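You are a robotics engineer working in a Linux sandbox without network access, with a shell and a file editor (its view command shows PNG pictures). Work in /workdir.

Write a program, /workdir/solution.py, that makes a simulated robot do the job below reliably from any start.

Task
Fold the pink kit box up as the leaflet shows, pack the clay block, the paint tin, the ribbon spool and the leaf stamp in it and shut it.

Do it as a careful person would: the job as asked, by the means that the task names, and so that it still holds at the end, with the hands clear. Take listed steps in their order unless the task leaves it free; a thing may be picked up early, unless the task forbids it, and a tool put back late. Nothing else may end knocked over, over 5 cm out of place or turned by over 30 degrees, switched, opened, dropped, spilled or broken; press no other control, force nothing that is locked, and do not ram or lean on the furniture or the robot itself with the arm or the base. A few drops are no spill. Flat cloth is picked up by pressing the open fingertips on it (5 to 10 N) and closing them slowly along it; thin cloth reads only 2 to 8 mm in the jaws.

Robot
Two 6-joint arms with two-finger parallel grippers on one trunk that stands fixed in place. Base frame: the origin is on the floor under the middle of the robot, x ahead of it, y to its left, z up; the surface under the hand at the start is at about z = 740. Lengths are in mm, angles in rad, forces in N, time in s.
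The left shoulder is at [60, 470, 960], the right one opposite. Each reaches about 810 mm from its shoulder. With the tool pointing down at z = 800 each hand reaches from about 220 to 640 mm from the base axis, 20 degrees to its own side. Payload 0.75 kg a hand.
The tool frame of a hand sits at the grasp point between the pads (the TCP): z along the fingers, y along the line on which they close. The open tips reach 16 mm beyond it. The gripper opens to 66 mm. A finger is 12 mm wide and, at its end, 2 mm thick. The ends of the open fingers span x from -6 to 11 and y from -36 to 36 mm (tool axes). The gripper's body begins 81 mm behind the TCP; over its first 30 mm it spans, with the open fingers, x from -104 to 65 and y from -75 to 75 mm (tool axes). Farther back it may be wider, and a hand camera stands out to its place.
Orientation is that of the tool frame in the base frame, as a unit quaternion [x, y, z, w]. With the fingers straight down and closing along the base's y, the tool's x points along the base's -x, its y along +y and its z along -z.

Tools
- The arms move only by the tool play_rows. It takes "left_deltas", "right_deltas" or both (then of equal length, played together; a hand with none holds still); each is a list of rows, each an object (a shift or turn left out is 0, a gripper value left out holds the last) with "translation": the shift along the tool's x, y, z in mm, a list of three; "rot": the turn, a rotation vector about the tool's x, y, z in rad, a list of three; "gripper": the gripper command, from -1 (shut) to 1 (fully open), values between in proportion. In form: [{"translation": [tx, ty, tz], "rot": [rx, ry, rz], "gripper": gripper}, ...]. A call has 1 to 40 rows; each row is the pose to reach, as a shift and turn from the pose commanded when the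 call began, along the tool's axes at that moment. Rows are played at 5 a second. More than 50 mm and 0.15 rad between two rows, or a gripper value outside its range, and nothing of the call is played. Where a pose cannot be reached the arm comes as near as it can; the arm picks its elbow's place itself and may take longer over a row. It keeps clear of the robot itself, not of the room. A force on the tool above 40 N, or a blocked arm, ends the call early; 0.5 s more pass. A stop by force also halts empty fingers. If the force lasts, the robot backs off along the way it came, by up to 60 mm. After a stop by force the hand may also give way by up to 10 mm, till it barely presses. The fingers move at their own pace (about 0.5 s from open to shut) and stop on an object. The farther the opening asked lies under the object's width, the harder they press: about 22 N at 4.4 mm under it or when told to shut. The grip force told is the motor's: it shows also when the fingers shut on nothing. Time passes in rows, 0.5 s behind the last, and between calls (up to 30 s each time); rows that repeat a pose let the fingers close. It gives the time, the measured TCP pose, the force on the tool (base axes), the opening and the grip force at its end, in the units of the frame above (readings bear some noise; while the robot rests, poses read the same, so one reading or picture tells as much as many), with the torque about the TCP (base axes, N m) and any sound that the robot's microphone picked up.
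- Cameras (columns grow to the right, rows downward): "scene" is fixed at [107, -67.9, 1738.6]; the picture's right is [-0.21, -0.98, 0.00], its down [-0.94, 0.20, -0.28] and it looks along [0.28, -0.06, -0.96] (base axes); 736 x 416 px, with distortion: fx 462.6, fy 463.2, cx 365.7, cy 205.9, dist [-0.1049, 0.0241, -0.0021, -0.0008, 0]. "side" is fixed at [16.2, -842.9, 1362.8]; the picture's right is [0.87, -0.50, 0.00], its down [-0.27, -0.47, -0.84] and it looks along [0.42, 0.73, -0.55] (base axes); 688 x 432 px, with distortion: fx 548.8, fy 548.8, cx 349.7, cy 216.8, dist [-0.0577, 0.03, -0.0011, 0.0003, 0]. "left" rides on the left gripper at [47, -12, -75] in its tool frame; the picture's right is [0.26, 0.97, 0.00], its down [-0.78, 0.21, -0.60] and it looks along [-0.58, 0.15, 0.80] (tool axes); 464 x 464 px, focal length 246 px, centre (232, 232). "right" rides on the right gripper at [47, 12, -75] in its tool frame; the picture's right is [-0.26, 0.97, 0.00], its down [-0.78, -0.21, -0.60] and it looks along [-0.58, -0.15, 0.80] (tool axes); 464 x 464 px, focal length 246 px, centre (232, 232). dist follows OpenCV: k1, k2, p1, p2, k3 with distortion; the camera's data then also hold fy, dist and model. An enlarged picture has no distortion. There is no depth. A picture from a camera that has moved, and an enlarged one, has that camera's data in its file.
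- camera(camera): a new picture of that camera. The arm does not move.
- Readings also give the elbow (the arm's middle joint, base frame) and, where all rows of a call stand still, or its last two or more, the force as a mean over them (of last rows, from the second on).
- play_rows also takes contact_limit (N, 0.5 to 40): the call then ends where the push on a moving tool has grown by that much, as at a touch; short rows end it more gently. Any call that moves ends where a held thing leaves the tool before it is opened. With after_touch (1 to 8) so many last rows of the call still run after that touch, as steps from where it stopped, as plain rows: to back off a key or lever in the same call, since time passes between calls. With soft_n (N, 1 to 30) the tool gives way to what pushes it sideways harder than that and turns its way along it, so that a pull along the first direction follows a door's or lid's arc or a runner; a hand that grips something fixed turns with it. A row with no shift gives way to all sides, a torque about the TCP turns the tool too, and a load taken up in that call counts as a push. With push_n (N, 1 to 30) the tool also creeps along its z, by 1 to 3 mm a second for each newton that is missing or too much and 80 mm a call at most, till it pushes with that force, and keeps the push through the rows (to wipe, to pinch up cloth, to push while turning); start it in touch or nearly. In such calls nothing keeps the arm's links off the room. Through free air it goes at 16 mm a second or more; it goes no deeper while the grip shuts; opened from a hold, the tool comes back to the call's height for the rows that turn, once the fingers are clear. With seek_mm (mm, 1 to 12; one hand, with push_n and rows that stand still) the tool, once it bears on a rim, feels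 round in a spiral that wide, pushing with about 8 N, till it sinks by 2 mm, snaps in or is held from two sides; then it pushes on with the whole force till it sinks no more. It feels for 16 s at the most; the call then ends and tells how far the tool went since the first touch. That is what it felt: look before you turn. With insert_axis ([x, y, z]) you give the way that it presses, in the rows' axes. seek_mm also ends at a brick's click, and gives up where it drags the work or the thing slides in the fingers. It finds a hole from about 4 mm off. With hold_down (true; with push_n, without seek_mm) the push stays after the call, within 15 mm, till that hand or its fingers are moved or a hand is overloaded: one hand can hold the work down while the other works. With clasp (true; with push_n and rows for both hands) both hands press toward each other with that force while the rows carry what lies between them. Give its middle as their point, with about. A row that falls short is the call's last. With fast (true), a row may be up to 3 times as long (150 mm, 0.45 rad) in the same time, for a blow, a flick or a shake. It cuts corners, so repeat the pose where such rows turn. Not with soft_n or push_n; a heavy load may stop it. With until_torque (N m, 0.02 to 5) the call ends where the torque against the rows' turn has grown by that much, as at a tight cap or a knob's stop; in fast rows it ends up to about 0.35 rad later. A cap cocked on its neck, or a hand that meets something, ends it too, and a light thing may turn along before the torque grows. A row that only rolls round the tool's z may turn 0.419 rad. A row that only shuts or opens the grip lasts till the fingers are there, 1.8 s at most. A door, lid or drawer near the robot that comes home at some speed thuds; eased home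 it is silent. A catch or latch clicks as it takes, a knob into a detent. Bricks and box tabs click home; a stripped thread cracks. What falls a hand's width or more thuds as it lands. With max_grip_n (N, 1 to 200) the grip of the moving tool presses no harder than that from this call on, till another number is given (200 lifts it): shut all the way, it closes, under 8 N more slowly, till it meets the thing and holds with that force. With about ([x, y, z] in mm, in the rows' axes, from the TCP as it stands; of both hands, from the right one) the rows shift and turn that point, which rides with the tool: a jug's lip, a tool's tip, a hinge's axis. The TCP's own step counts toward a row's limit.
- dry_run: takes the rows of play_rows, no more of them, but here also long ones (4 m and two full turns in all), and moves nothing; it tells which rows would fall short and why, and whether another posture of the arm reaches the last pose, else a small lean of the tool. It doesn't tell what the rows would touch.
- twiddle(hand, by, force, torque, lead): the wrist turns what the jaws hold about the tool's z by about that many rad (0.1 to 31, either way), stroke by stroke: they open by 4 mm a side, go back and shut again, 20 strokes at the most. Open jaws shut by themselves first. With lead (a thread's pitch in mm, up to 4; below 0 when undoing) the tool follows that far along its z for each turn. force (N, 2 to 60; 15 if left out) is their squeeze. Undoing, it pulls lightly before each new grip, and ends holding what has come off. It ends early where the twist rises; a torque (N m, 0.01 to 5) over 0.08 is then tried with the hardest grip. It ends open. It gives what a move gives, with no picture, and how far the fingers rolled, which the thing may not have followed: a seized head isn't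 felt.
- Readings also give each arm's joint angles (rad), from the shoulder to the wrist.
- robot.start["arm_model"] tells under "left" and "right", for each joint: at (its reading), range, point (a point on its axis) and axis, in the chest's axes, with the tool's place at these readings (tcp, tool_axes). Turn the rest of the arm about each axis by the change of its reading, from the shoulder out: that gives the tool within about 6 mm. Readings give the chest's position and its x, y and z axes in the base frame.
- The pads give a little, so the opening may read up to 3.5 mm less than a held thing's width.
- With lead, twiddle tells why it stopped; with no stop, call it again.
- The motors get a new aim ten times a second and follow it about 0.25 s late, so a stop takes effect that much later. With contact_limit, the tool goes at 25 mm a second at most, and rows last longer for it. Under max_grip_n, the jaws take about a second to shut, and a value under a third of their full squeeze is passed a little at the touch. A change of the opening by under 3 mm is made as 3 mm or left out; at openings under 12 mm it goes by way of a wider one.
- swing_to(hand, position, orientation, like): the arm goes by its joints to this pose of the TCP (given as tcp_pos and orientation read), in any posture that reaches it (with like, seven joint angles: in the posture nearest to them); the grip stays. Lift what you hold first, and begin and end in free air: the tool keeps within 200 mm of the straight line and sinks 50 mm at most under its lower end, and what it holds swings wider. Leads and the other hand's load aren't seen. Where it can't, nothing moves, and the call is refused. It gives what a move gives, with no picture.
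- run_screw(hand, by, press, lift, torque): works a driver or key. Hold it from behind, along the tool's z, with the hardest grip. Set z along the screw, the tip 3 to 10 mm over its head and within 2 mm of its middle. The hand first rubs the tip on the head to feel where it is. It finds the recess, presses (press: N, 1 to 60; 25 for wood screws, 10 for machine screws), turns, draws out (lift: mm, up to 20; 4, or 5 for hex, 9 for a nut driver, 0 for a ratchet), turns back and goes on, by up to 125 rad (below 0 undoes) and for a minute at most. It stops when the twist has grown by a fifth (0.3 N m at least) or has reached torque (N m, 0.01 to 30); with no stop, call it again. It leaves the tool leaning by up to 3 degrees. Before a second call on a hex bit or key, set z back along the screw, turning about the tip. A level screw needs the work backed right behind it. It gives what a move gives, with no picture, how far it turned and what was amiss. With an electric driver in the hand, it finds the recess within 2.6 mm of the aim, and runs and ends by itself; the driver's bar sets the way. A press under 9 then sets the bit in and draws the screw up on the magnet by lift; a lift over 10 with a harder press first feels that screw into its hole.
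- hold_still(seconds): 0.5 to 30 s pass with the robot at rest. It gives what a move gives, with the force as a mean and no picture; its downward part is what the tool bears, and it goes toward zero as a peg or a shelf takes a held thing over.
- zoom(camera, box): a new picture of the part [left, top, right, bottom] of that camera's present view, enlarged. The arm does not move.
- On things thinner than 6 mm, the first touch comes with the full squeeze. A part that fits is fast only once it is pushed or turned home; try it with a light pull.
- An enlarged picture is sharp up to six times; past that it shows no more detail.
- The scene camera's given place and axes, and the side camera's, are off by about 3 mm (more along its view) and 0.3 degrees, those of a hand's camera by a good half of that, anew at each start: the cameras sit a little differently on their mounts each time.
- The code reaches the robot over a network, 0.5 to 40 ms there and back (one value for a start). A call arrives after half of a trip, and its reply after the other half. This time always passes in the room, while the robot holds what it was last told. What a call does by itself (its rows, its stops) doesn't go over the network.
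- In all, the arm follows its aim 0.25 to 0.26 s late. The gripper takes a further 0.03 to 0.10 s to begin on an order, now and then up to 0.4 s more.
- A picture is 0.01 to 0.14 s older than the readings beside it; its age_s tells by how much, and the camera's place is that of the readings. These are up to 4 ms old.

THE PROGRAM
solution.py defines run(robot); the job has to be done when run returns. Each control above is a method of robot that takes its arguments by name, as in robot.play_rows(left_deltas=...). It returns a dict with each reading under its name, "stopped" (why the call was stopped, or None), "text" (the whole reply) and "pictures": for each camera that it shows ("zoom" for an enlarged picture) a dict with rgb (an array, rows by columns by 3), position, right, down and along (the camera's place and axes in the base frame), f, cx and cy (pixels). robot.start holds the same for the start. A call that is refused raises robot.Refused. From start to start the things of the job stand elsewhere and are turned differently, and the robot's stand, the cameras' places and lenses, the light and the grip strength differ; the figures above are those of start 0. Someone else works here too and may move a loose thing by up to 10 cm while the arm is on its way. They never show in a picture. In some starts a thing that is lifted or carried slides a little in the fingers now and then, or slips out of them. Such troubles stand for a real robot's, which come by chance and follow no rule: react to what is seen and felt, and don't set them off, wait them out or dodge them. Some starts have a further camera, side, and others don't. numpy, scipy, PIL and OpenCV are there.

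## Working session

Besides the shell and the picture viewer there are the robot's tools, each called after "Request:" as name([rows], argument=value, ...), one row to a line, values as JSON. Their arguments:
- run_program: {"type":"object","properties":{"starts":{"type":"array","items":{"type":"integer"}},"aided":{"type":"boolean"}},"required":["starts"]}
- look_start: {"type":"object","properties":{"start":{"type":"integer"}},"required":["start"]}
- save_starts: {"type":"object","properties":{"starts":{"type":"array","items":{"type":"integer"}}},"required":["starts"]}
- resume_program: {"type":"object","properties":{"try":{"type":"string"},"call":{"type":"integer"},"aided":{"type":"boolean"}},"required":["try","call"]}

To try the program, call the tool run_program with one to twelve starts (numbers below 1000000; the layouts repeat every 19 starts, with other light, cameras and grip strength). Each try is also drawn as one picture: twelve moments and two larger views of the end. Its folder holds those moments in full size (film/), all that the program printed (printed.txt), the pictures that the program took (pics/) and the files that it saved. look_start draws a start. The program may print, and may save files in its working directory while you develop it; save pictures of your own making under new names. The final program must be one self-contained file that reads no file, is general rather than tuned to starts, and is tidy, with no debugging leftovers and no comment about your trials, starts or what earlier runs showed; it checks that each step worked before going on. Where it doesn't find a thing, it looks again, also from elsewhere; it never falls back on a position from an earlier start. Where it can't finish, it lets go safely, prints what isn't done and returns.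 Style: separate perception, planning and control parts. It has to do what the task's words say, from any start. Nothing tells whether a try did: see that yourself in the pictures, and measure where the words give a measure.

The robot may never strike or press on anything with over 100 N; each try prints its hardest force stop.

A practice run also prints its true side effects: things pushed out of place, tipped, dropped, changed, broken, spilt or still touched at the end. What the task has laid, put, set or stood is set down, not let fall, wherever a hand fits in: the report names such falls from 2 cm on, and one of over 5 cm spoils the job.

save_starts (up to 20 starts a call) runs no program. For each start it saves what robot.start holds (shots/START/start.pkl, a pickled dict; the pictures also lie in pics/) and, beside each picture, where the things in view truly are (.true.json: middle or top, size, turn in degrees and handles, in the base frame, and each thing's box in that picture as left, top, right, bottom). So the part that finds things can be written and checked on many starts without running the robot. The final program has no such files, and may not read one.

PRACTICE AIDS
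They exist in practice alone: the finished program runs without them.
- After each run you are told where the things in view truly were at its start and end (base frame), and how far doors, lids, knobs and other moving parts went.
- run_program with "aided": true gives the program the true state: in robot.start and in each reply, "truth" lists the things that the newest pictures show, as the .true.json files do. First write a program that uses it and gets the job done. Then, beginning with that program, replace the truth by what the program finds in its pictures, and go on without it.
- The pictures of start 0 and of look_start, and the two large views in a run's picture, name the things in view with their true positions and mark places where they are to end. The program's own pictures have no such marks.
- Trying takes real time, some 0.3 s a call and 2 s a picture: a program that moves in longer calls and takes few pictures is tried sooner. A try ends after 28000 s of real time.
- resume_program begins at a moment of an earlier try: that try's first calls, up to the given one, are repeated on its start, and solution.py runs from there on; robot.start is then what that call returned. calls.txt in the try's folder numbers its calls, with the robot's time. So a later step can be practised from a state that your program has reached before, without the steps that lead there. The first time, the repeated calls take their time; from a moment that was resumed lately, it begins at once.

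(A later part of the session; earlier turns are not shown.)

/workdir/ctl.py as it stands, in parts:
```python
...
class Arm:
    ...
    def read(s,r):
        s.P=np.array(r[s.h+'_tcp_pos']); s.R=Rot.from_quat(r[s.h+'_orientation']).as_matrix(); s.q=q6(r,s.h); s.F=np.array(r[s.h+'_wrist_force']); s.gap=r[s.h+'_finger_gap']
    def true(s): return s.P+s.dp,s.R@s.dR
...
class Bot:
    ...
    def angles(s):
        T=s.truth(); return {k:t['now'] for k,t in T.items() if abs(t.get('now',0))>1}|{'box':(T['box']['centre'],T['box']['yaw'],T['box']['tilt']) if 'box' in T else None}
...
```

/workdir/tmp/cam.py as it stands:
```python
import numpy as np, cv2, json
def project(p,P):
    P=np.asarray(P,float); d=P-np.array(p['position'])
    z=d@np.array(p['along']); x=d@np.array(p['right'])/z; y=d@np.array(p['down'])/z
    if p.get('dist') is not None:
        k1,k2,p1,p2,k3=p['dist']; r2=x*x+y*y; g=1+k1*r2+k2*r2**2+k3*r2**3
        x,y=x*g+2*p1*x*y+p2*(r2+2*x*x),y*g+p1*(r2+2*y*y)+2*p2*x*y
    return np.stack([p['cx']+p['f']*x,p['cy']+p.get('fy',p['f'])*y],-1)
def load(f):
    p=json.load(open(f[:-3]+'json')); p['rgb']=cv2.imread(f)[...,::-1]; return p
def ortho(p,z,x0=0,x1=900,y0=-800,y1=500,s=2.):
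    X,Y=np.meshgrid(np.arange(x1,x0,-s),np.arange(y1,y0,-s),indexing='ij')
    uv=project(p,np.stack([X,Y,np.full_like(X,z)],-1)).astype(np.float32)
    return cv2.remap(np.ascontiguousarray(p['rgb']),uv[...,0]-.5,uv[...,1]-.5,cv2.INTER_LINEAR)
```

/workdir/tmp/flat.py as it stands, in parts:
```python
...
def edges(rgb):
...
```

View /workdir/runs/018_start12/film.png

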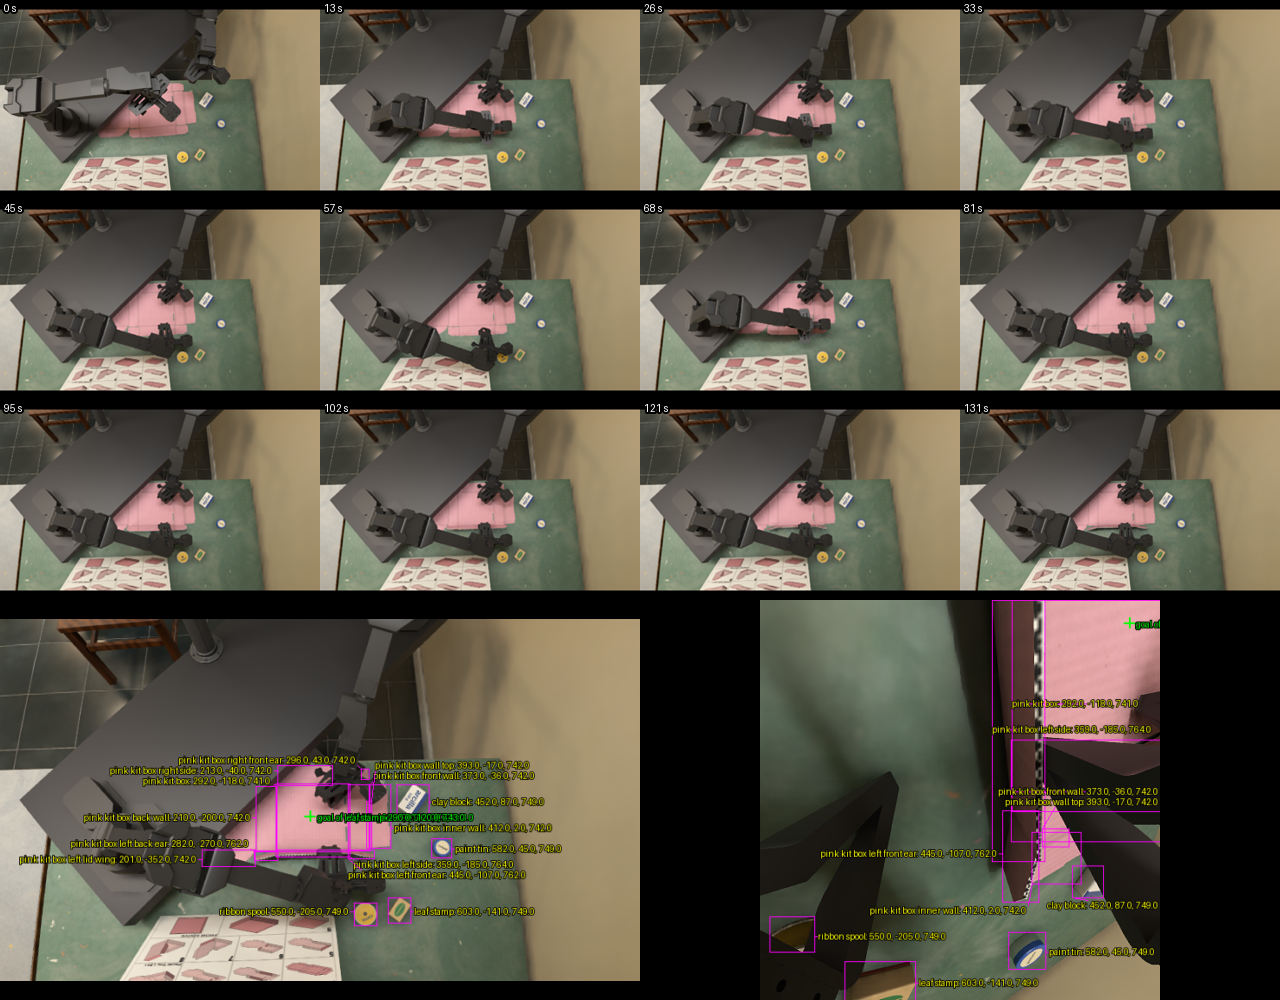

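```bash
cd /workdir
cat > tmp/col.py <<'E'
import sys,pickle,json; sys.path.insert(0,'/workdir/tmp'); sys.path.insert(0,'/workdir')
from cam import *; from kin import Rz
np.set_printoptions(precision=2,suppress=True,linewidth=200)
def ch(c): c=np.asarray(c,float)+2; return np.stack([np.log(c[...,0]/c[...,1]),np.log(c[...,2]/c[...,1])],-1)
for i in range(19):
    d=pickle.load(open(f'shots/{i}/start.pkl','rb')); T={t['name']:t for t in json.load(open(f'shots/{i}/pics/000_scene.true.json'))['things']}
    b=T['pink kit box']; B=Rz(np.radians(b['yaw']-90)); out=[]
    for cam in('scene','left','right'):
        p=d['pictures'][cam]; im=cv2.blur(p['rgb'],(3,3))
        def samp(P):
            uv=project(p,P).astype(int); ok=(uv>=0).all(1)&(uv[:,0]<im.shape[1])&(uv[:,1]<im.shape[0]); return im[uv[ok,1],uv[ok,0]]
        g=np.mgrid[-80:130:5,-80:80:5,0:1].reshape(3,-1).T; a=samp(g@B.T+b['centre'])
        g=np.mgrid[210:400:5,-160:100:5,0:1].reshape(3,-1).T; t=samp(g@B.T+b['centre'])
        if len(a)<20 or len(t)<20: out.append('-'); continue
        a=a[ch(a)[:,0]>np.percentile(ch(a)[:,0],60)]; t=t[ch(t)[:,0]<np.percentile(ch(t)[:,0],50)]
        out.append(f'{ch(np.median(a,0))} {int(np.median(a[:,0]))} {ch(np.median(t,0))} {int(np.median(t[:,1]))}')
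    print(i,*out,sep=' | ')
E
python3 tmp/col.py; python3 - <<'E'
import pickle,cv2,numpy as np
ims=[]
for i in (0,3,5,7,8,11):
    d=pickle.load(open(f'/workdir/shots/{i}/start.pkl','rb'))
    ims.append(np.vstack([cv2.resize(d['pictures'][h]['rgb'],(260,260),interpolation=cv2.INTER_AREA) for h in('left','right')]))
cv2.imwrite('/workdir/tmp/a.png',np.hstack(ims)[...,::-1])
print(d.keys(), d['pictures']['scene'].keys())
for j in d['arm_model']['right']['joints'] if 'joints' in d['arm_model']['right'] else [d['arm_model']['right']]: print(str(j)[:900])
E
```

```text
0 | [0.32 0.  ] 195 [-0.16 -0.22] 91 | [ 0.33 -0.02] 221 [-0.16 -0.24] 105 | [ 0.39 -0.06] 210 [ 0.17 -0.25] 30
1 | [ 0.36 -0.02] 225 [-0.09 -0.22] 99 | [0.36 0.  ] 225 [-0.11 -0.21] 100 | [ 0.37 -0.01] 204 [-0.1  -0.21] 102
2 | [0.29 0.01] 242 [-0.13 -0.17] 133 | [ 0.35 -0.04] 244 [-0.12 -0.26] 117 | -
3 | [0.33 0.  ] 224 [-0.12 -0.17] 113 | [ 0.3  -0.02] 254 [-0.11 -0.23] 127 | [ 0.4  -0.05] 213 [-0.07 -0.23] 101
4 | [0.35 0.  ] 212 [-0.11 -0.19] 102 | [ 0.33 -0.01] 210 [-0.11 -0.21] 107 | [ 0.34 -0.02] 204 [-0.13 -0.23] 102
5 | [ 0.44 -0.01] 200 [-0.05 -0.21] 86 | [0.3  0.06] 219 [-0.2  -0.16] 104 | [0.36 0.04] 195 [-0.13 -0.12] 79
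6 | [ 0.34 -0.04] 219 [-0.13 -0.23] 106 | [ 0.3  -0.02] 231 [-0.18 -0.25] 112 | [ 0.42 -0.08] 225 [ 0.19 -0.26] 33
7 | [ 0.39 -0.04] 212 [-0.1  -0.23] 95 | [ 0.41 -0.05] 211 [-0.09 -0.26] 103 | [ 0.5  -0.06] 158 [ 0.13 -0.3 ] 43
8 | [ 0.36 -0.02] 198 [-0.13 -0.24] 88 | [ 0.39 -0.05] 229 [-0.08 -0.27] 107 | [ 0.34 -0.02] 170 [-0.14 -0.26] 84
9 | [ 0.42 -0.05] 189 [-0.01 -0.21] 73 | [ 0.36 -0.05] 242 [-0.13 -0.28] 106 | -
10 | [ 0.39 -0.07] 176 [-0.11 -0.26] 93 | [ 0.36 -0.05] 229 [-0.11 -0.25] 132 | [ 0.41 -0.08] 198 [-0.11 -0.34] 82
11 | [ 0.39 -0.02] 217 [-0.07 -0.2 ] 108 | [0.28 0.01] 213 [-0.2 -0.2] 115 | [0.33 0.01] 185 [-0.17 -0.21] 99
12 | [0.29 0.02] 163 [-0.22 -0.15] 91 | [ 0.33 -0.01] 206 [-0.18 -0.21] 115 | [ 0.34 -0.  ] 186 [-0.13 -0.21] 83
13 | [ 0.34 -0.01] 208 [-0.13 -0.21] 97 | [ 0.33 -0.03] 213 [-0.16 -0.26] 106 | [ 0.33 -0.02] 182 [-0.14 -0.23] 87
14 | [ 0.4  -0.04] 168 [-0.08 -0.23] 80 | [ 0.33 -0.01] 247 [-0.16 -0.23] 131 | [0.35 0.01] 187 [ 0.11 -0.13] 32
15 | [ 0.41 -0.07] 194 [-0.06 -0.26] 91 | [ 0.38 -0.04] 196 [-0.12 -0.25] 103 | [ 0.42 -0.05] 178 [-0.08 -0.25] 94
16 | [ 0.4  -0.04] 155 [-0.1  -0.21] 100 | [ 0.38 -0.04] 208 [-0.14 -0.22] 133 | [ 0.42 -0.06] 153 [-0.08 -0.24] 86
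17 | [ 0.44 -0.09] 202 [-0.03 -0.25] 93 | [ 0.37 -0.05] 246 [-0.11 -0.26] 116 | [ 0.39 -0.02] 173 [ 0.08 -0.15] 33
18 | [ 0.31 -0.01] 246 [-0.13 -0.2 ] 124 | [ 0.37 -0.01] 231 [-0.11 -0.23] 108 | -
dict_keys(['stopped', 'text', 'time', 'left_tcp_pos', 'left_orientation', 'left_wrist_force', 'left_moment', 'left_finger_gap', 'left_gripper_force', 'left_joint angles', 'left_elbow', 'right_tcp_pos', 'right_orientation', 'right_wrist_force', 'right_moment', 'right_finger_gap', 'right_gripper_force', 'right_joint angles', 'right_elbow', 'chest position', 'chest axes', 'pictures', 'arm_model']) dict_keys(['position', 'right', 'down', 'along', 'f', 'cx', 'cy', 'fy', 'dist', 'model', 'age_s', 'rgb'])
{'at': [0.34662, 0.10524, 0.0, 1.4488, 0.0007, 1.59645, 0.34383], 'range': [[-3.05433, 3.05433], [-1.81514, 1.22173], [0.0, 0.0], [0.03491, 3.10669], [-3.05433, 3.05433], [-1.8326, 2.19911], [-3.05433, 3.05433]], 'point': [[60.0, -470.0, -48.1], [60.0, -470.0, 0.0], [60.0, -470.0, 0.0], [145.3, -439.2, 292.1], [333.4, -371.3, 295.4], [427.4, -337.3, 297.1], [426.5, -337.6, 192.4]], 'axis': [[0.0, 0.0, 1.0], [-0.3396, 0.9406, 0.0], [0.0, 0.0, 0.0], [-0.3396, 0.9406, 0.0], [0.9404, 0.3396, 0.0168], [-0.3397, 0.9405, 0.0007], [-0.0086, -0.0024, -1.0]], 'slides': [False, False, False, False, False, False, False], 'tcp': [425.8, -337.8, 97.4], 'tool_axes': [[-1.0, -0.0019, 0.0078], [-0.0019, 1.0, -0.0024], [-0.0078, -0.0024, -1.0]]}
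```

View /workdir/tmp/a.png

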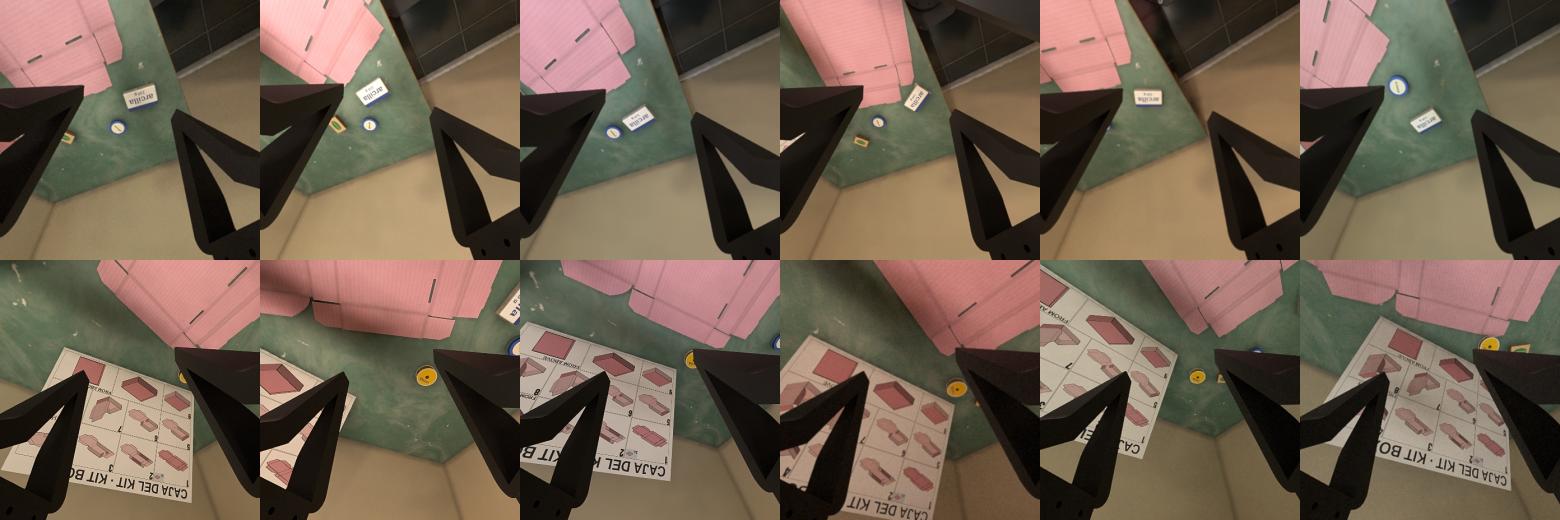

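```bash
cd /workdir; mkdir -p src; cat > src/1_geometry.py <<'E'
"""Fold the pink kit box, pack the four things in it and shut it.

Parts: geometry (arms, hands, box), perception, control, planning, the job.
Lengths are in mm and forces in N; hinge angles and leans are in degrees.
"""
import itertools
from collections import namedtuple

import cv2
import numpy as np
from scipy import ndimage
from scipy.spatial import cKDTree
from scipy.spatial.transform import Rotation

# ======================================================================== geometry

UP = np.array([0.0, 0.0, 1.0])
NO_FORCE = np.zeros(3)
TABLE_Z = 740.0
HANDS = ("left", "right")
OTHER = {"left": "right", "right": "left"}


class Trouble(Exception):
    """A step did not work."""


def unit(v):
    v = np.asarray(v, float)
    return v / np.linalg.norm(v)


def spin(rotvec):
    return cv2.Rodrigues(np.asarray(rotvec, float))[0]


def turn(axis, degrees):
    return spin(np.asarray(axis, float) * np.radians(degrees))


def rotvec(R):
    return Rotation.from_matrix(R).as_rotvec()


def heading(degrees):
    return np.array([np.cos(np.radians(degrees)), np.sin(np.radians(degrees)), 0.0])


def steps(first, last, most):
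    """Evenly spaced values after `first` up to `last`, at most `most` apart."""
    return np.linspace(first, last, max(1, int(np.ceil(abs(last - first) / most))) + 1)[1:]


# ---- arms: shoulder swivel, shoulder, elbow and a three-axis wrist

SHOULDER = {"left": np.array([60.0, 470.0, 960.0]), "right": np.array([60.0, -470.0, 960.0])}
MIRROR = {"left": -1.0, "right": 1.0}
UPPER_ARM = np.array([59.55, 0.0, 300.0])
FOREARM, WRIST_TO_TCP = 300.0, 200.0
TOOL_IN_FLANGE = np.array([[0.0, 0.0, 1.0], [0.0, 1.0, 0.0], [-1.0, 0.0, 0.0]])
JOINT_LOW = np.array([-3.0, -1.75, 0.45, -2.6, 0.2, -2.95])
JOINT_HIGH = np.array([3.0, 1.17, 3.0, 2.6, 2.1, 2.95])
TIP = np.array([3.0, 0.0, 16.0])  # midway between the fingertips, in tool axes
OPEN = 66.0

Posture = namedtuple("Posture", "tcp R jacobian elbow wrist")


def forward(hand, q):
    m, shoulder = MIRROR[hand], SHOULDER[hand]
    R1 = spin([0, 0, m * q[0]])
    R2 = R1 @ spin([0, q[1], 0])
    R3 = R2 @ spin([0, q[2] - np.pi / 2, 0])
    R4 = R3 @ spin([m * q[3], 0, 0])
    R5 = R4 @ spin([0, q[4], 0])
    R = R5 @ spin([m * q[5], 0, 0]) @ TOOL_IN_FLANGE
    elbow = shoulder + R2 @ UPPER_ARM
    wrist = elbow + FOREARM * R3[:, 0]
    tcp = wrist + WRIST_TO_TCP * R[:, 2]
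    axes = np.array([m * UP, R1[:, 1], R1[:, 1], m * R3[:, 0], R4[:, 1], m * R5[:, 0]])
    arms = tcp - np.array([shoulder, shoulder, elbow, wrist, wrist, wrist])
    return Posture(tcp, R, np.vstack([np.cross(axes, arms).T, axes.T]), elbow, wrist)


def inverse(hand, tcp, R):
    """The elbow-up joint angles for a pose of the tool, or None beyond reach."""
    m, upper = MIRROR[hand], np.linalg.norm(UPPER_ARM)
    bend = np.arctan2(UPPER_ARM[0], UPPER_ARM[2])
    d = tcp - WRIST_TO_TCP * R[:, 2] - SHOULDER[hand]
    span, swivel = np.linalg.norm(d), np.arctan2(d[1], d[0])
    if not 50 < span < upper + FOREARM:
        return None
    q2 = (np.arctan2(np.hypot(d[0], d[1]), d[2]) - bend
          - np.arccos((upper ** 2 + span ** 2 - FOREARM ** 2) / (2 * upper * span)))
    q3 = np.pi + bend - np.arccos((upper ** 2 + FOREARM ** 2 - span ** 2) / (2 * upper * FOREARM))
    M = (spin([0, 0, swivel]) @ spin([0, q2 + q3 - np.pi / 2, 0])).T @ R @ TOOL_IN_FLANGE.T
    return np.array([m * swivel, q2, q3, m * np.arctan2(M[1, 0], -M[2, 0]),
                     np.arccos(np.clip(M[0, 0], -1, 1)), m * np.arctan2(M[0, 1], M[0, 2])])


def comfortable(q):
    return q is not None and bool(np.all(q > JOINT_LOW) and np.all(q < JOINT_HIGH))


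def tool_axes(closing, pitch=0.0, lean=0.0, flip=1):
    """A hand whose fingers close along the level direction `closing`.

    Pitch makes the fingers point that way, lean tips them about the closing line,
    and flip chooses the side of the hand camera.
    """
    side = np.cross(closing, UP)
    y = turn(side, pitch) @ closing
    z = turn(y, lean) @ turn(side, pitch) @ -UP
    return np.column_stack([np.cross(flip * y, z), flip * y, z])


# ---- the hand and forearm as spheres (x, y, z, radius), for keeping clear of things

FINGER_BALLS = np.array([[3, 1.5, 12, 4], [3, 4, 0, 7], [2, 8, -18, 12], [13, 14, -42, 14],
                         [-13, 14, -42, 14], [14, 14, -62, 14], [-14, 14, -62, 14]], float)
BODY_BALLS = np.array([[0, -54, -90, 25], [0, -20, -92, 28], [0, 20, -92, 28], [0, 54, -90, 25],
                       [47, 0, -84, 22], [-45, 0, -112, 24], [-82, 0, -115, 30],
                       [0, 0, -125, 40], [0, 0, -165, 38], [0, 0, -200, 42]], float)


def balls(hand, q, gap):
    """Centres and radii of the spheres; the fingers' come first."""
    posture = forward(hand, q)
    finger = FINGER_BALLS + [0, gap / 2, 0, 0]
    local = np.vstack([finger, finger * [1, -1, 1, 1], BODY_BALLS])
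    forearm = np.linspace(posture.wrist, posture.elbow, 7)[1:]
    return (np.vstack([posture.tcp + local[:, :3] @ posture.R.T, forearm]),
            np.r_[local[:, 3], np.full(len(forearm), 38.0)])


# ---- the box. In its own axes u runs to the front wall and v to the left of that.

CARD = 2.8
Panel = namedtuple("Panel", "parent hinge outward outline")


def box_panels():
    def across(half):
        return half + [(u, -v) for u, v in half[::-1]]

    def panel(parent, hinge, outward, outline):
        return Panel(parent, np.array([*hinge, CARD / 2]), np.array([*outward, 0.0]), np.array(outline, float))

    panels = {
        "base": panel(None, (0, 0), (1, 0), across([(91.5, 86.5), (-91.5, 86.5)])),
        "front": panel("base", (91.5, 0), (1, 0), across([(140, 88), (98, 88), (91.5, 86.5)])),
        "top": panel("front", (140, 0), (1, 0), across([(147, 84.5), (140, 84.5)])),
        "inner": panel("top", (147, 0), (1, 0), across([(193, 29.5), (196, 31.5), (196, 62), (193, 64),
                                                        (193, 81), (147, 84)])),
        "back": panel("base", (-91.5, 0), (-1, 0), across([(-91.5, 86.5), (-140, 86.5)])),
        "lid": panel("back", (-140, 0), (-1, 0), across([(-140, 83), (-312.5, 83)])),
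        "flap": panel("lid", (-312.5, 0), (-1, 0), across([(-312.5, 80), (-352.5, 68)])),
    }
    pairs = [
        ("side", "base", (0, 86.5), (0, 1), [(-88.5, 86.5), (88.5, 86.5), (88.5, 134.5), (-88.5, 134.5)]),
        ("front ear", "side", (88.5, 110), (1, 0),
         [(88.5, 90), (148.5, 90), (148.5, 123), (128, 133), (88.5, 133)]),
        ("back ear", "side", (-88.5, 110), (-1, 0),
         [(-88.5, 90), (-88.5, 133), (-123.5, 133), (-143.5, 123), (-143.5, 90)]),
        ("wing", "lid", (-226, 82.5), (0, 1), [(-146, 82.5), (-147, 91), (-152, 99), (-162, 108), (-176, 117),
                                               (-190, 123.5), (-290, 124), (-306, 82.5)]),
    ]
    for (name, parent, hinge, outward, outline), (mark, sign) in itertools.product(pairs, (("+", 1), ("-", -1))):
        panels[name + mark] = panel(parent + mark if parent == "side" else parent, np.multiply(hinge, (1, sign)),
                                    np.multiply(outward, (1, sign)), np.multiply(outline, (1, sign)))
    return panels


PANELS = box_panels()


class Box:
    """Where the box lies and how far each crease is bent."""

    def __init__(self, x, y, yaw, angles=None):
        self.x, self.y, self.yaw = x, y, yaw
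        self.angles = {name: 0.0 for name in PANELS} | (angles or {})
        self.R = turn(UP, yaw)
        self.origin = np.array([x, y, TABLE_Z])
        self.u, self.v = self.R[:, 0], self.R[:, 1]

    def bent(self, angles):
        return Box(self.x, self.y, self.yaw, self.angles | angles)

    def moved(self, x, y, yaw):
        return Box(x, y, yaw, self.angles)

    def at(self, u, v, z=0.0):
        return self.origin + self.R @ [u, v, z]

    def local(self, points):
        return (points - self.origin) @ self.R

    def frames(self):
        """For each panel (R, t), which take a point of the flat blank to the room."""
        frames = {}
        for name, panel in PANELS.items():
            R, t = frames.get(panel.parent, (self.R, self.origin))
            bend = turn([panel.outward[1], -panel.outward[0], 0], self.angles[name])
            frames[name] = (R @ bend, t + R @ (panel.hinge - bend @ panel.hinge))
        return frames

    def outlines(self):
        return {name: np.c_[PANELS[name].outline, np.full(len(PANELS[name].outline), CARD / 2)] @ R.T + t
                for name, (R, t) in self.frames().items()}

E
cat > src/2_vision.py <<'E'

# ====================================================================== perception


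class View:
    """A picture with its camera, and the pixels sorted into pink card and green table."""

    def __init__(self, picture):
        self.rgb = picture["rgb"]
        self.origin = np.array(picture["position"], float)
        self.axes = np.column_stack([picture["right"], picture["down"], picture["along"]])
        self.focal = np.array([picture["f"], picture.get("fy") or picture["f"]])
        self.centre = np.array([picture["cx"], picture["cy"]])
        self.dist = np.array(picture.get("dist") or np.zeros(5), float)
        self.smooth = cv2.GaussianBlur(self.rgb.astype(np.float32), (0, 0), 0.9)
        red, green, blue = np.moveaxis(np.log(self.smooth + 3), 2, 0)
        magenta, bright = red + blue - 2 * green, self.smooth.max(2)
        self.pink = (magenta > 0.17) & (red - green > 0.2) & (bright > 50)
        self.green = (magenta < -0.14) & (red - green < 0.06) & (blue - green < -0.05) & (bright > 30)

    def shift(self, pivot, error):
        """Move the camera by a hand's error: a shift, and a turn about the pivot."""
        R = spin(error[3:])
        self.origin, self.axes = pivot + error[:3] + R @ (self.origin - pivot), R @ self.axes

    def project(self, points):
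        d = (np.asarray(points) - self.origin) @ self.axes
        xy = d[..., :2] / np.maximum(d[..., 2:], 1.0)
        if self.dist.any():
            k1, k2, p1, p2, k3 = self.dist
            x, y = xy[..., 0], xy[..., 1]
            r2 = np.minimum(x * x + y * y, 1.2)
            g = 1 + r2 * (k1 + r2 * (k2 + r2 * k3))
            xy = np.stack([x * g + 2 * p1 * x * y + p2 * (r2 + 2 * x * x),
                           y * g + p1 * (r2 + 2 * y * y) + 2 * p2 * x * y], -1)
        return self.centre + self.focal * xy

    def depth(self, points):
        return (np.asarray(points) - self.origin) @ self.axes[:, 2]

    def hit(self, pixels, z):
        """Where the rays through these pixels meet the level z."""
        xy = (np.asarray(pixels, float).reshape(-1, 2) - self.centre) / self.focal
        if self.dist.any():
            xy = cv2.undistortPoints(xy[:, None], np.eye(3), self.dist)[:, 0]
        rays = np.c_[xy, np.ones(len(xy))] @ self.axes.T
        return self.origin + rays * ((z - self.origin[2]) / np.minimum(rays[:, 2:], -1e-3))

    def sample(self, layer, points, outside=0):
        """The values of an image layer at points of the room."""
        pixel = np.floor(self.project(points)).astype(int)
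        size = np.array(layer.shape[1::-1])
        seen = np.all((pixel >= 0) & (pixel < size), -1) & (self.depth(points) > 10)
        pixel = np.clip(pixel, 0, size - 1)
        values = layer[pixel[..., 1], pixel[..., 0]]
        values[~seen] = outside
        return values

    def card_edges(self):
        """Pixels where pink card ends over the table, and the normals there."""
        red = self.smooth[..., 0] - self.smooth[..., 1]
        kernel = np.ones((7, 7), np.uint8)
        level = red - (cv2.dilate(red, kernel) + cv2.erode(red, kernel)) / 2
        near = ((ndimage.distance_transform_edt(~self.pink) < 2.5)
                & (ndimage.distance_transform_edt(~self.green) < 5))
        points = []
        for step in ((0, 1), (1, 0)):
            here = level[:level.shape[0] - step[0], :level.shape[1] - step[1]]
            there = level[step[0]:, step[1]:]
            crossing = (here * there < 0) & (np.abs(here - there) > 3) & near[step[0]:, step[1]:]
            part = here[crossing] / (here[crossing] - there[crossing])
            points.append(np.argwhere(crossing) + part[:, None] * step)
        points = np.vstack(points)
        index = tuple(np.round(points).astype(int).T)
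        slope = np.stack([cv2.Sobel(red, -1, 1, 0, ksize=5)[index], cv2.Sobel(red, -1, 0, 1, ksize=5)[index]], 1)
        return points[:, ::-1] + 0.5, -slope / (np.linalg.norm(slope, axis=1, keepdims=True) + 1e-6)


# ---- the box in a picture

def rim_samples(outline, spacing=2.0):
    """Points along a panel's outline, with the directions out of the panel."""
    following = np.roll(outline, -1, 0)
    sense = np.sign(np.sum(outline[:, 0] * following[:, 1] - outline[:, 1] * following[:, 0]))
    points, normals = [], []
    for a, b in zip(outline, following):
        count = max(1, int(np.linalg.norm(b - a) / spacing))
        points += [a + (b - a) * (i + 0.5) / count for i in range(count)]
        normals += [sense * unit([b[1] - a[1], a[0] - b[0]])] * count
    return np.c_[points, np.zeros(len(points))], np.c_[normals, np.zeros(len(points))]


RIMS = {name: rim_samples(panel.outline) for name, panel in PANELS.items()}
SLOTS = [np.array([(83, 29.5 * s), (87.5, 29.5 * s), (87.5, 66 * s), (83, 66 * s)]) for s in (1, -1)]


def shown_faces(view, box):
    """For each panel: its frame, and the height in the card of the face that the camera sees."""
    return {name: (R, t, CARD if (view.origin - t) @ R[:, 2] > CARD / 2 else 0.0)
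            for name, (R, t) in box.frames().items()}


def silhouette(view, box):
    mask = np.zeros(view.pink.shape, np.uint8)
    for name, (R, t, face) in shown_faces(view, box).items():
        points = (RIMS[name][0] + face * UP) @ R.T + t
        points = points[view.depth(points) > 15]
        if len(points) > 2:
            pixels = np.clip(view.project(points), -5000, 5000)
            cv2.fillPoly(mask, [np.round((pixels - 0.5) * 16).astype(np.int32)], 1, shift=4)
    return mask


def contour(view, box):
    """The rim points that make up the box's outline: {panel: (points, tangents)} on the flat blank."""
    mask, found = silhouette(view, box), {}
    size = np.array(mask.shape[::-1])
    for name, (R, t, face) in shown_faces(view, box).items():
        flat, normals = RIMS[name][0] + face * UP, RIMS[name][1]
        tangents = np.cross(UP, normals) * (1 if face else -1)
        points = flat @ R.T + t
        pixels, outward = edge_in_picture(view, points, tangents @ R.T)
        probe = np.floor(pixels + 2.5 * outward).astype(int)
        keep = np.all((probe > -40) & (probe < size + 40), 1) & (view.depth(points) > 30)
        probe = np.clip(probe, 0, size - 1)
        keep &= mask[probe[:, 1], probe[:, 0]] == 0
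        if keep.any():
            found[name] = (flat[keep], tangents[keep])
    return found


def edge_in_picture(view, points, tangents):
    pixels = view.project(points)
    along = view.project(points + 0.5 * tangents) - pixels
    along /= np.linalg.norm(along, axis=1, keepdims=True) + 1e-9
    return pixels, along[:, ::-1] * [-1, 1]


Fit = namedtuple("Fit", "values information matched share")


def fit_outline(view, place, prior, scales=(14, 9, 5, 3, 2, 1.2, 0.9, 0.9)):
    """Bring the box's outline onto the card's edges in the picture.

    place(values) gives the box and the camera's view for a vector of unknowns, which start
    at zero with the covariance `prior`. Gives the values, the information that the picture
    holds on them, the number of matched edge pixels and their share of all.
    """
    edges, edge_normals = view.card_edges()
    values, sigma = np.zeros(len(prior)), np.sqrt(np.diag(prior))
    stiffness = np.linalg.inv(prior)

    def rim(values, outline):
        box, seen = place(values)
        frames = box.frames()
        return edge_in_picture(seen, np.vstack([p @ frames[n][0].T + frames[n][1] for n, (p, _) in outline.items()]),
                               np.vstack([d @ frames[n][0].T for n, (_, d) in outline.items()]))

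    for scale in scales:
        box, seen = place(values)
        outline = contour(seen, box)
        if not outline or len(edges) < 20:
            return Fit(values * 0, stiffness * 0, 0, 0.0)
        pixels, normals = rim(values, outline)
        slopes = np.stack([np.sum((rim(values + step, outline)[0] - pixels) * normals, 1) / step.sum()
                           for step in np.diag(sigma * 0.02)], 1)
        tree = cKDTree(np.c_[pixels, normals * (2 * scale + 3)])
        distance, nearest = tree.query(np.c_[edges, edge_normals * (2 * scale + 3)])
        offset, A = np.sum((edges - pixels[nearest]) * normals[nearest], 1), slopes[nearest]
        close, change = distance < 4 * scale + 4, np.zeros(len(values))
        for _ in range(4):
            misfit = offset - A @ change
            weight = close / (1 + (misfit / scale) ** 2) ** 2 / 12
            information = A.T @ (A * weight[:, None])
            change = np.linalg.solve(information + stiffness, A.T @ (weight * offset) - stiffness @ values)
        values = values + change
    matched = int(np.sum(close & (np.abs(misfit) < 1.3)))
    return Fit(values, information, matched, matched / len(edges))

E
cat > tmp/t1.py <<'E'
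import sys,pickle,json,copy,time
exec(open('src/1_geometry.py').read()+open('src/2_vision.py').read())
np.set_printoptions(precision=1,suppress=True,linewidth=200)
def draw(view,box):
    im=np.ascontiguousarray(view.rgb.copy()); e,_=view.card_edges()
    for p in e: im[int(p[1]),int(p[0])]=(0,0,255)
    fr=box.frames()
    for n,(p,d) in contour(view,box).items():
        for q in view.project(p@fr[n][0].T+fr[n][1]):
            if 0<=q[0]<im.shape[1] and 0<=q[1]<im.shape[0]: im[int(q[1]),int(q[0])]=(255,255,0)
    return im
ims=[]
for i in range(19):
    d=pickle.load(open(f'shots/{i}/start.pkl','rb')); T={t['name']:t for t in json.load(open(f'shots/{i}/pics/000_scene.true.json'))['things']}
    b=T['pink kit box']; box=Box(b['centre'][0],b['centre'][1],b['yaw']-90); t0=time.time()
    v=View(d['pictures']['scene'])
    f=fit_outline(v,lambda x:(box.moved(box.x+x[0],box.y+x[1],box.yaw+x[2]),v),np.diag([20,20,10.])**2); print(i,f.values,f.matched,round(f.share,2),end=' | ')
    for h in HANDS:
        v=View(d['pictures'][h]); tcp=np.array(d[h+'_tcp_pos'])
        def place(x):
            w=copy.copy(v); w.shift(tcp,x); return box,w
        f=fit_outline(v,place,np.diag([6,6,6,.06,.06,.06])**2); print(h[0],f.values[:3],np.degrees(f.values[3:]),f.matched,round(f.share,2),end=' | ')
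        if i in(0,5,7): ims.append(draw(place(f.values)[1],box))
    print(round(time.time()-t0,1))
cv2.imwrite('tmp/a.png',np.vstack([np.hstack(ims[0::2]),np.hstack(ims[1::2])])[...,::-1])
E
python3 tmp/t1.py
```

```text
Traceback (most recent call last):
  File "/workdir/tmp/t1.py", line 16, in <module>
    v=View(d['pictures']['scene'])
  File "<string>", line 225, in __init__
ValueError: The truth value of an array with more than one element is ambiguous. Use a.any() or a.all()
```

```bash
cd /workdir; sed -i 's/self.dist = np.array(picture.get("dist") or np.zeros(5), float)/self.dist = np.zeros(5) if picture.get("dist") is None else np.array(picture["dist"], float)/' src/2_vision.py; python3 tmp/t1.py
```

```text
0 [ 0.1 -3.5  0.3] 579 0.97 | l [ 0.6 -0.9 -1.1] [ 0.1  0.1 -0.1] 361 0.82 | r [ 1.1 -0.8 -1.5] [-1.8 -0.5 -1. ] 475 0.93 | 0.4
1 [-2.4  3.1 -0.7] 324 0.97 | l [-1.9 -2.9  2.2] [-2.4  0.5  1. ] 575 0.88 | r [ 2.6  1.5 -0.3] [-0.5  0.2  3.1] 647 0.91 | 0.3
2 [-8.5  0.3 -0.4] 340 0.88 | l [-3.9  1.1  4.1] [-2.4  3.4  1.8] 430 0.95 | r [-0.8  0.1 -0.2] [-0.6  1.5 -1.4] 157 0.99 | 0.3
3 [-5.8 -6.1 -0.3] 213 0.97 | l [ 0.2 -2.2  1. ] [-1.9  0.7 -0.2] 471 0.82 | r [ 0.6 -0.5 -0.6] [ 1.1  1.1 -4.3] 639 0.9 | 0.3
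4 [ 7.7  4.  -0.3] 495 0.98 | l [ 0.   0.1 -0.4] [0.6 0.6 1.4] 439 0.73 | r [-0.6  1.1  0.8] [ 1.6  0.2 -1.8] 513 0.88 | 0.3
5 [-5.5  7.  -0.4] 409 0.93 | l [ 1.  -3.6  0.9] [-0.4 -1.1  3.7] 345 0.99 | r [0.2 0.2 2. ] [ 3.4  2.4 -3. ] 693 0.96 | 0.3
6 [-5.4  0.9  0.1] 361 0.88 | l [-1.3  2.1  2.4] [ 0.6 -0.5 -1.3] 433 0.87 | r [-0.5  0.7  2.2] [-0.4 -1.6  4.9] 620 0.92 | 0.3
7 [-3.3  3.  -0. ] 332 0.95 | l [-2.6 -5.2 -3.5] [-3.4 -0.2  1.9] 516 0.96 | r [ 2.7 -1.6 -0.3] [-4.5 -2.7  3.3] 357 0.96 | 0.3
8 [ 5.3  2.2 -0.3] 506 0.95 | l [0.8 0.7 0.6] [ 2.5 -1.3 -0.9] 316 0.98 | r [-1.2  3.6 -0.3] [-0.8 -4.7  0.8] 612 0.94 | 0.3
9 [ 2.6 -4.  -0.3] 410 0.93 | l [ 1.3 -0.6  0.9] [ 1.8 -1.6 -6. ] 467 0.94 | r [-0.   1.7  0.8] [ 4.5 -0.4  2.6] 186 0.96 | 0.2
10 [-5.  -5.3 -0.4] 571 0.98 | l [ 0.1 -3.2  0.3] [-4.6 -0.1 -1.1] 106 0.46 | r [-2.5  5.4  1.3] [ 6.2  0.7 -3.2] 817 0.99 | 0.3
11 [ 4.3 -1.3  0.1] 472 0.91 | l [ 3.2 -4.8 -1. ] [-1.8 -1.  -1.4] 276 0.64 | r [ 0.5 -1.7  0.5] [1.1 2.5 1.8] 749 0.99 | 0.3
12 [ 1.2  2.  -0.1] 446 0.91 | l [-1.3 -3.3 -0.3] [-1.1  0.2  4.4] 502 0.77 | r [0.5 1.9 0. ] [1.7 0.  0.7] 809 1.0 | 0.3
13 [-4.2 -4.5  0.5] 375 0.98 | l [-0.3 -2.  -0.4] [-0.1  0.3 -2.8] 325 0.75 | r [ 1.  -2.5 -0.7] [-1.2  0.3 -3. ] 519 0.93 | 0.3
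14 [-3.6 -0.4  0.2] 550 0.92 | l [-1.1  1.5  1.7] [-0.6  1.   1.5] 425 0.86 | r [0.1 0.6 1.7] [ 0.2 -0.   1.7] 615 0.92 | 0.3
15 [ 3.5 -1.7  0. ] 283 0.98 | l [-0.3 -3.4  0.7] [-1.7  0.6  3.2] 426 0.73 | r [ 3.5 -0.6 -1.8] [-2.7 -1.   0.6] 743 0.99 | 0.3
16 [2.6 2.5 0.7] 252 0.89 | l [ 4.5 -5.  -2.1] [ 1.8 -4.1 -4.3] 92 0.87 | r [1.3 0.4 2.3] [ 1.8  0.5 -4. ] 804 0.98 | 0.3
17 [-0.1  1.9 -0.5] 577 1.0 | l [ 0.5  2.3 -1.3] [3.7 0.3 3.6] 426 0.87 | r [ 2.  -4.1  2.6] [-0.7  2.2 -1.3] 810 0.99 | 0.3
18 [6.5 8.  0.3] 421 0.91 | l [-2.2  2.7  3.2] [-1.7  3.1  0.3] 502 1.0 | r [0. 0. 0.] [0. 0. 0.] 0 0.0 | 0.2
```

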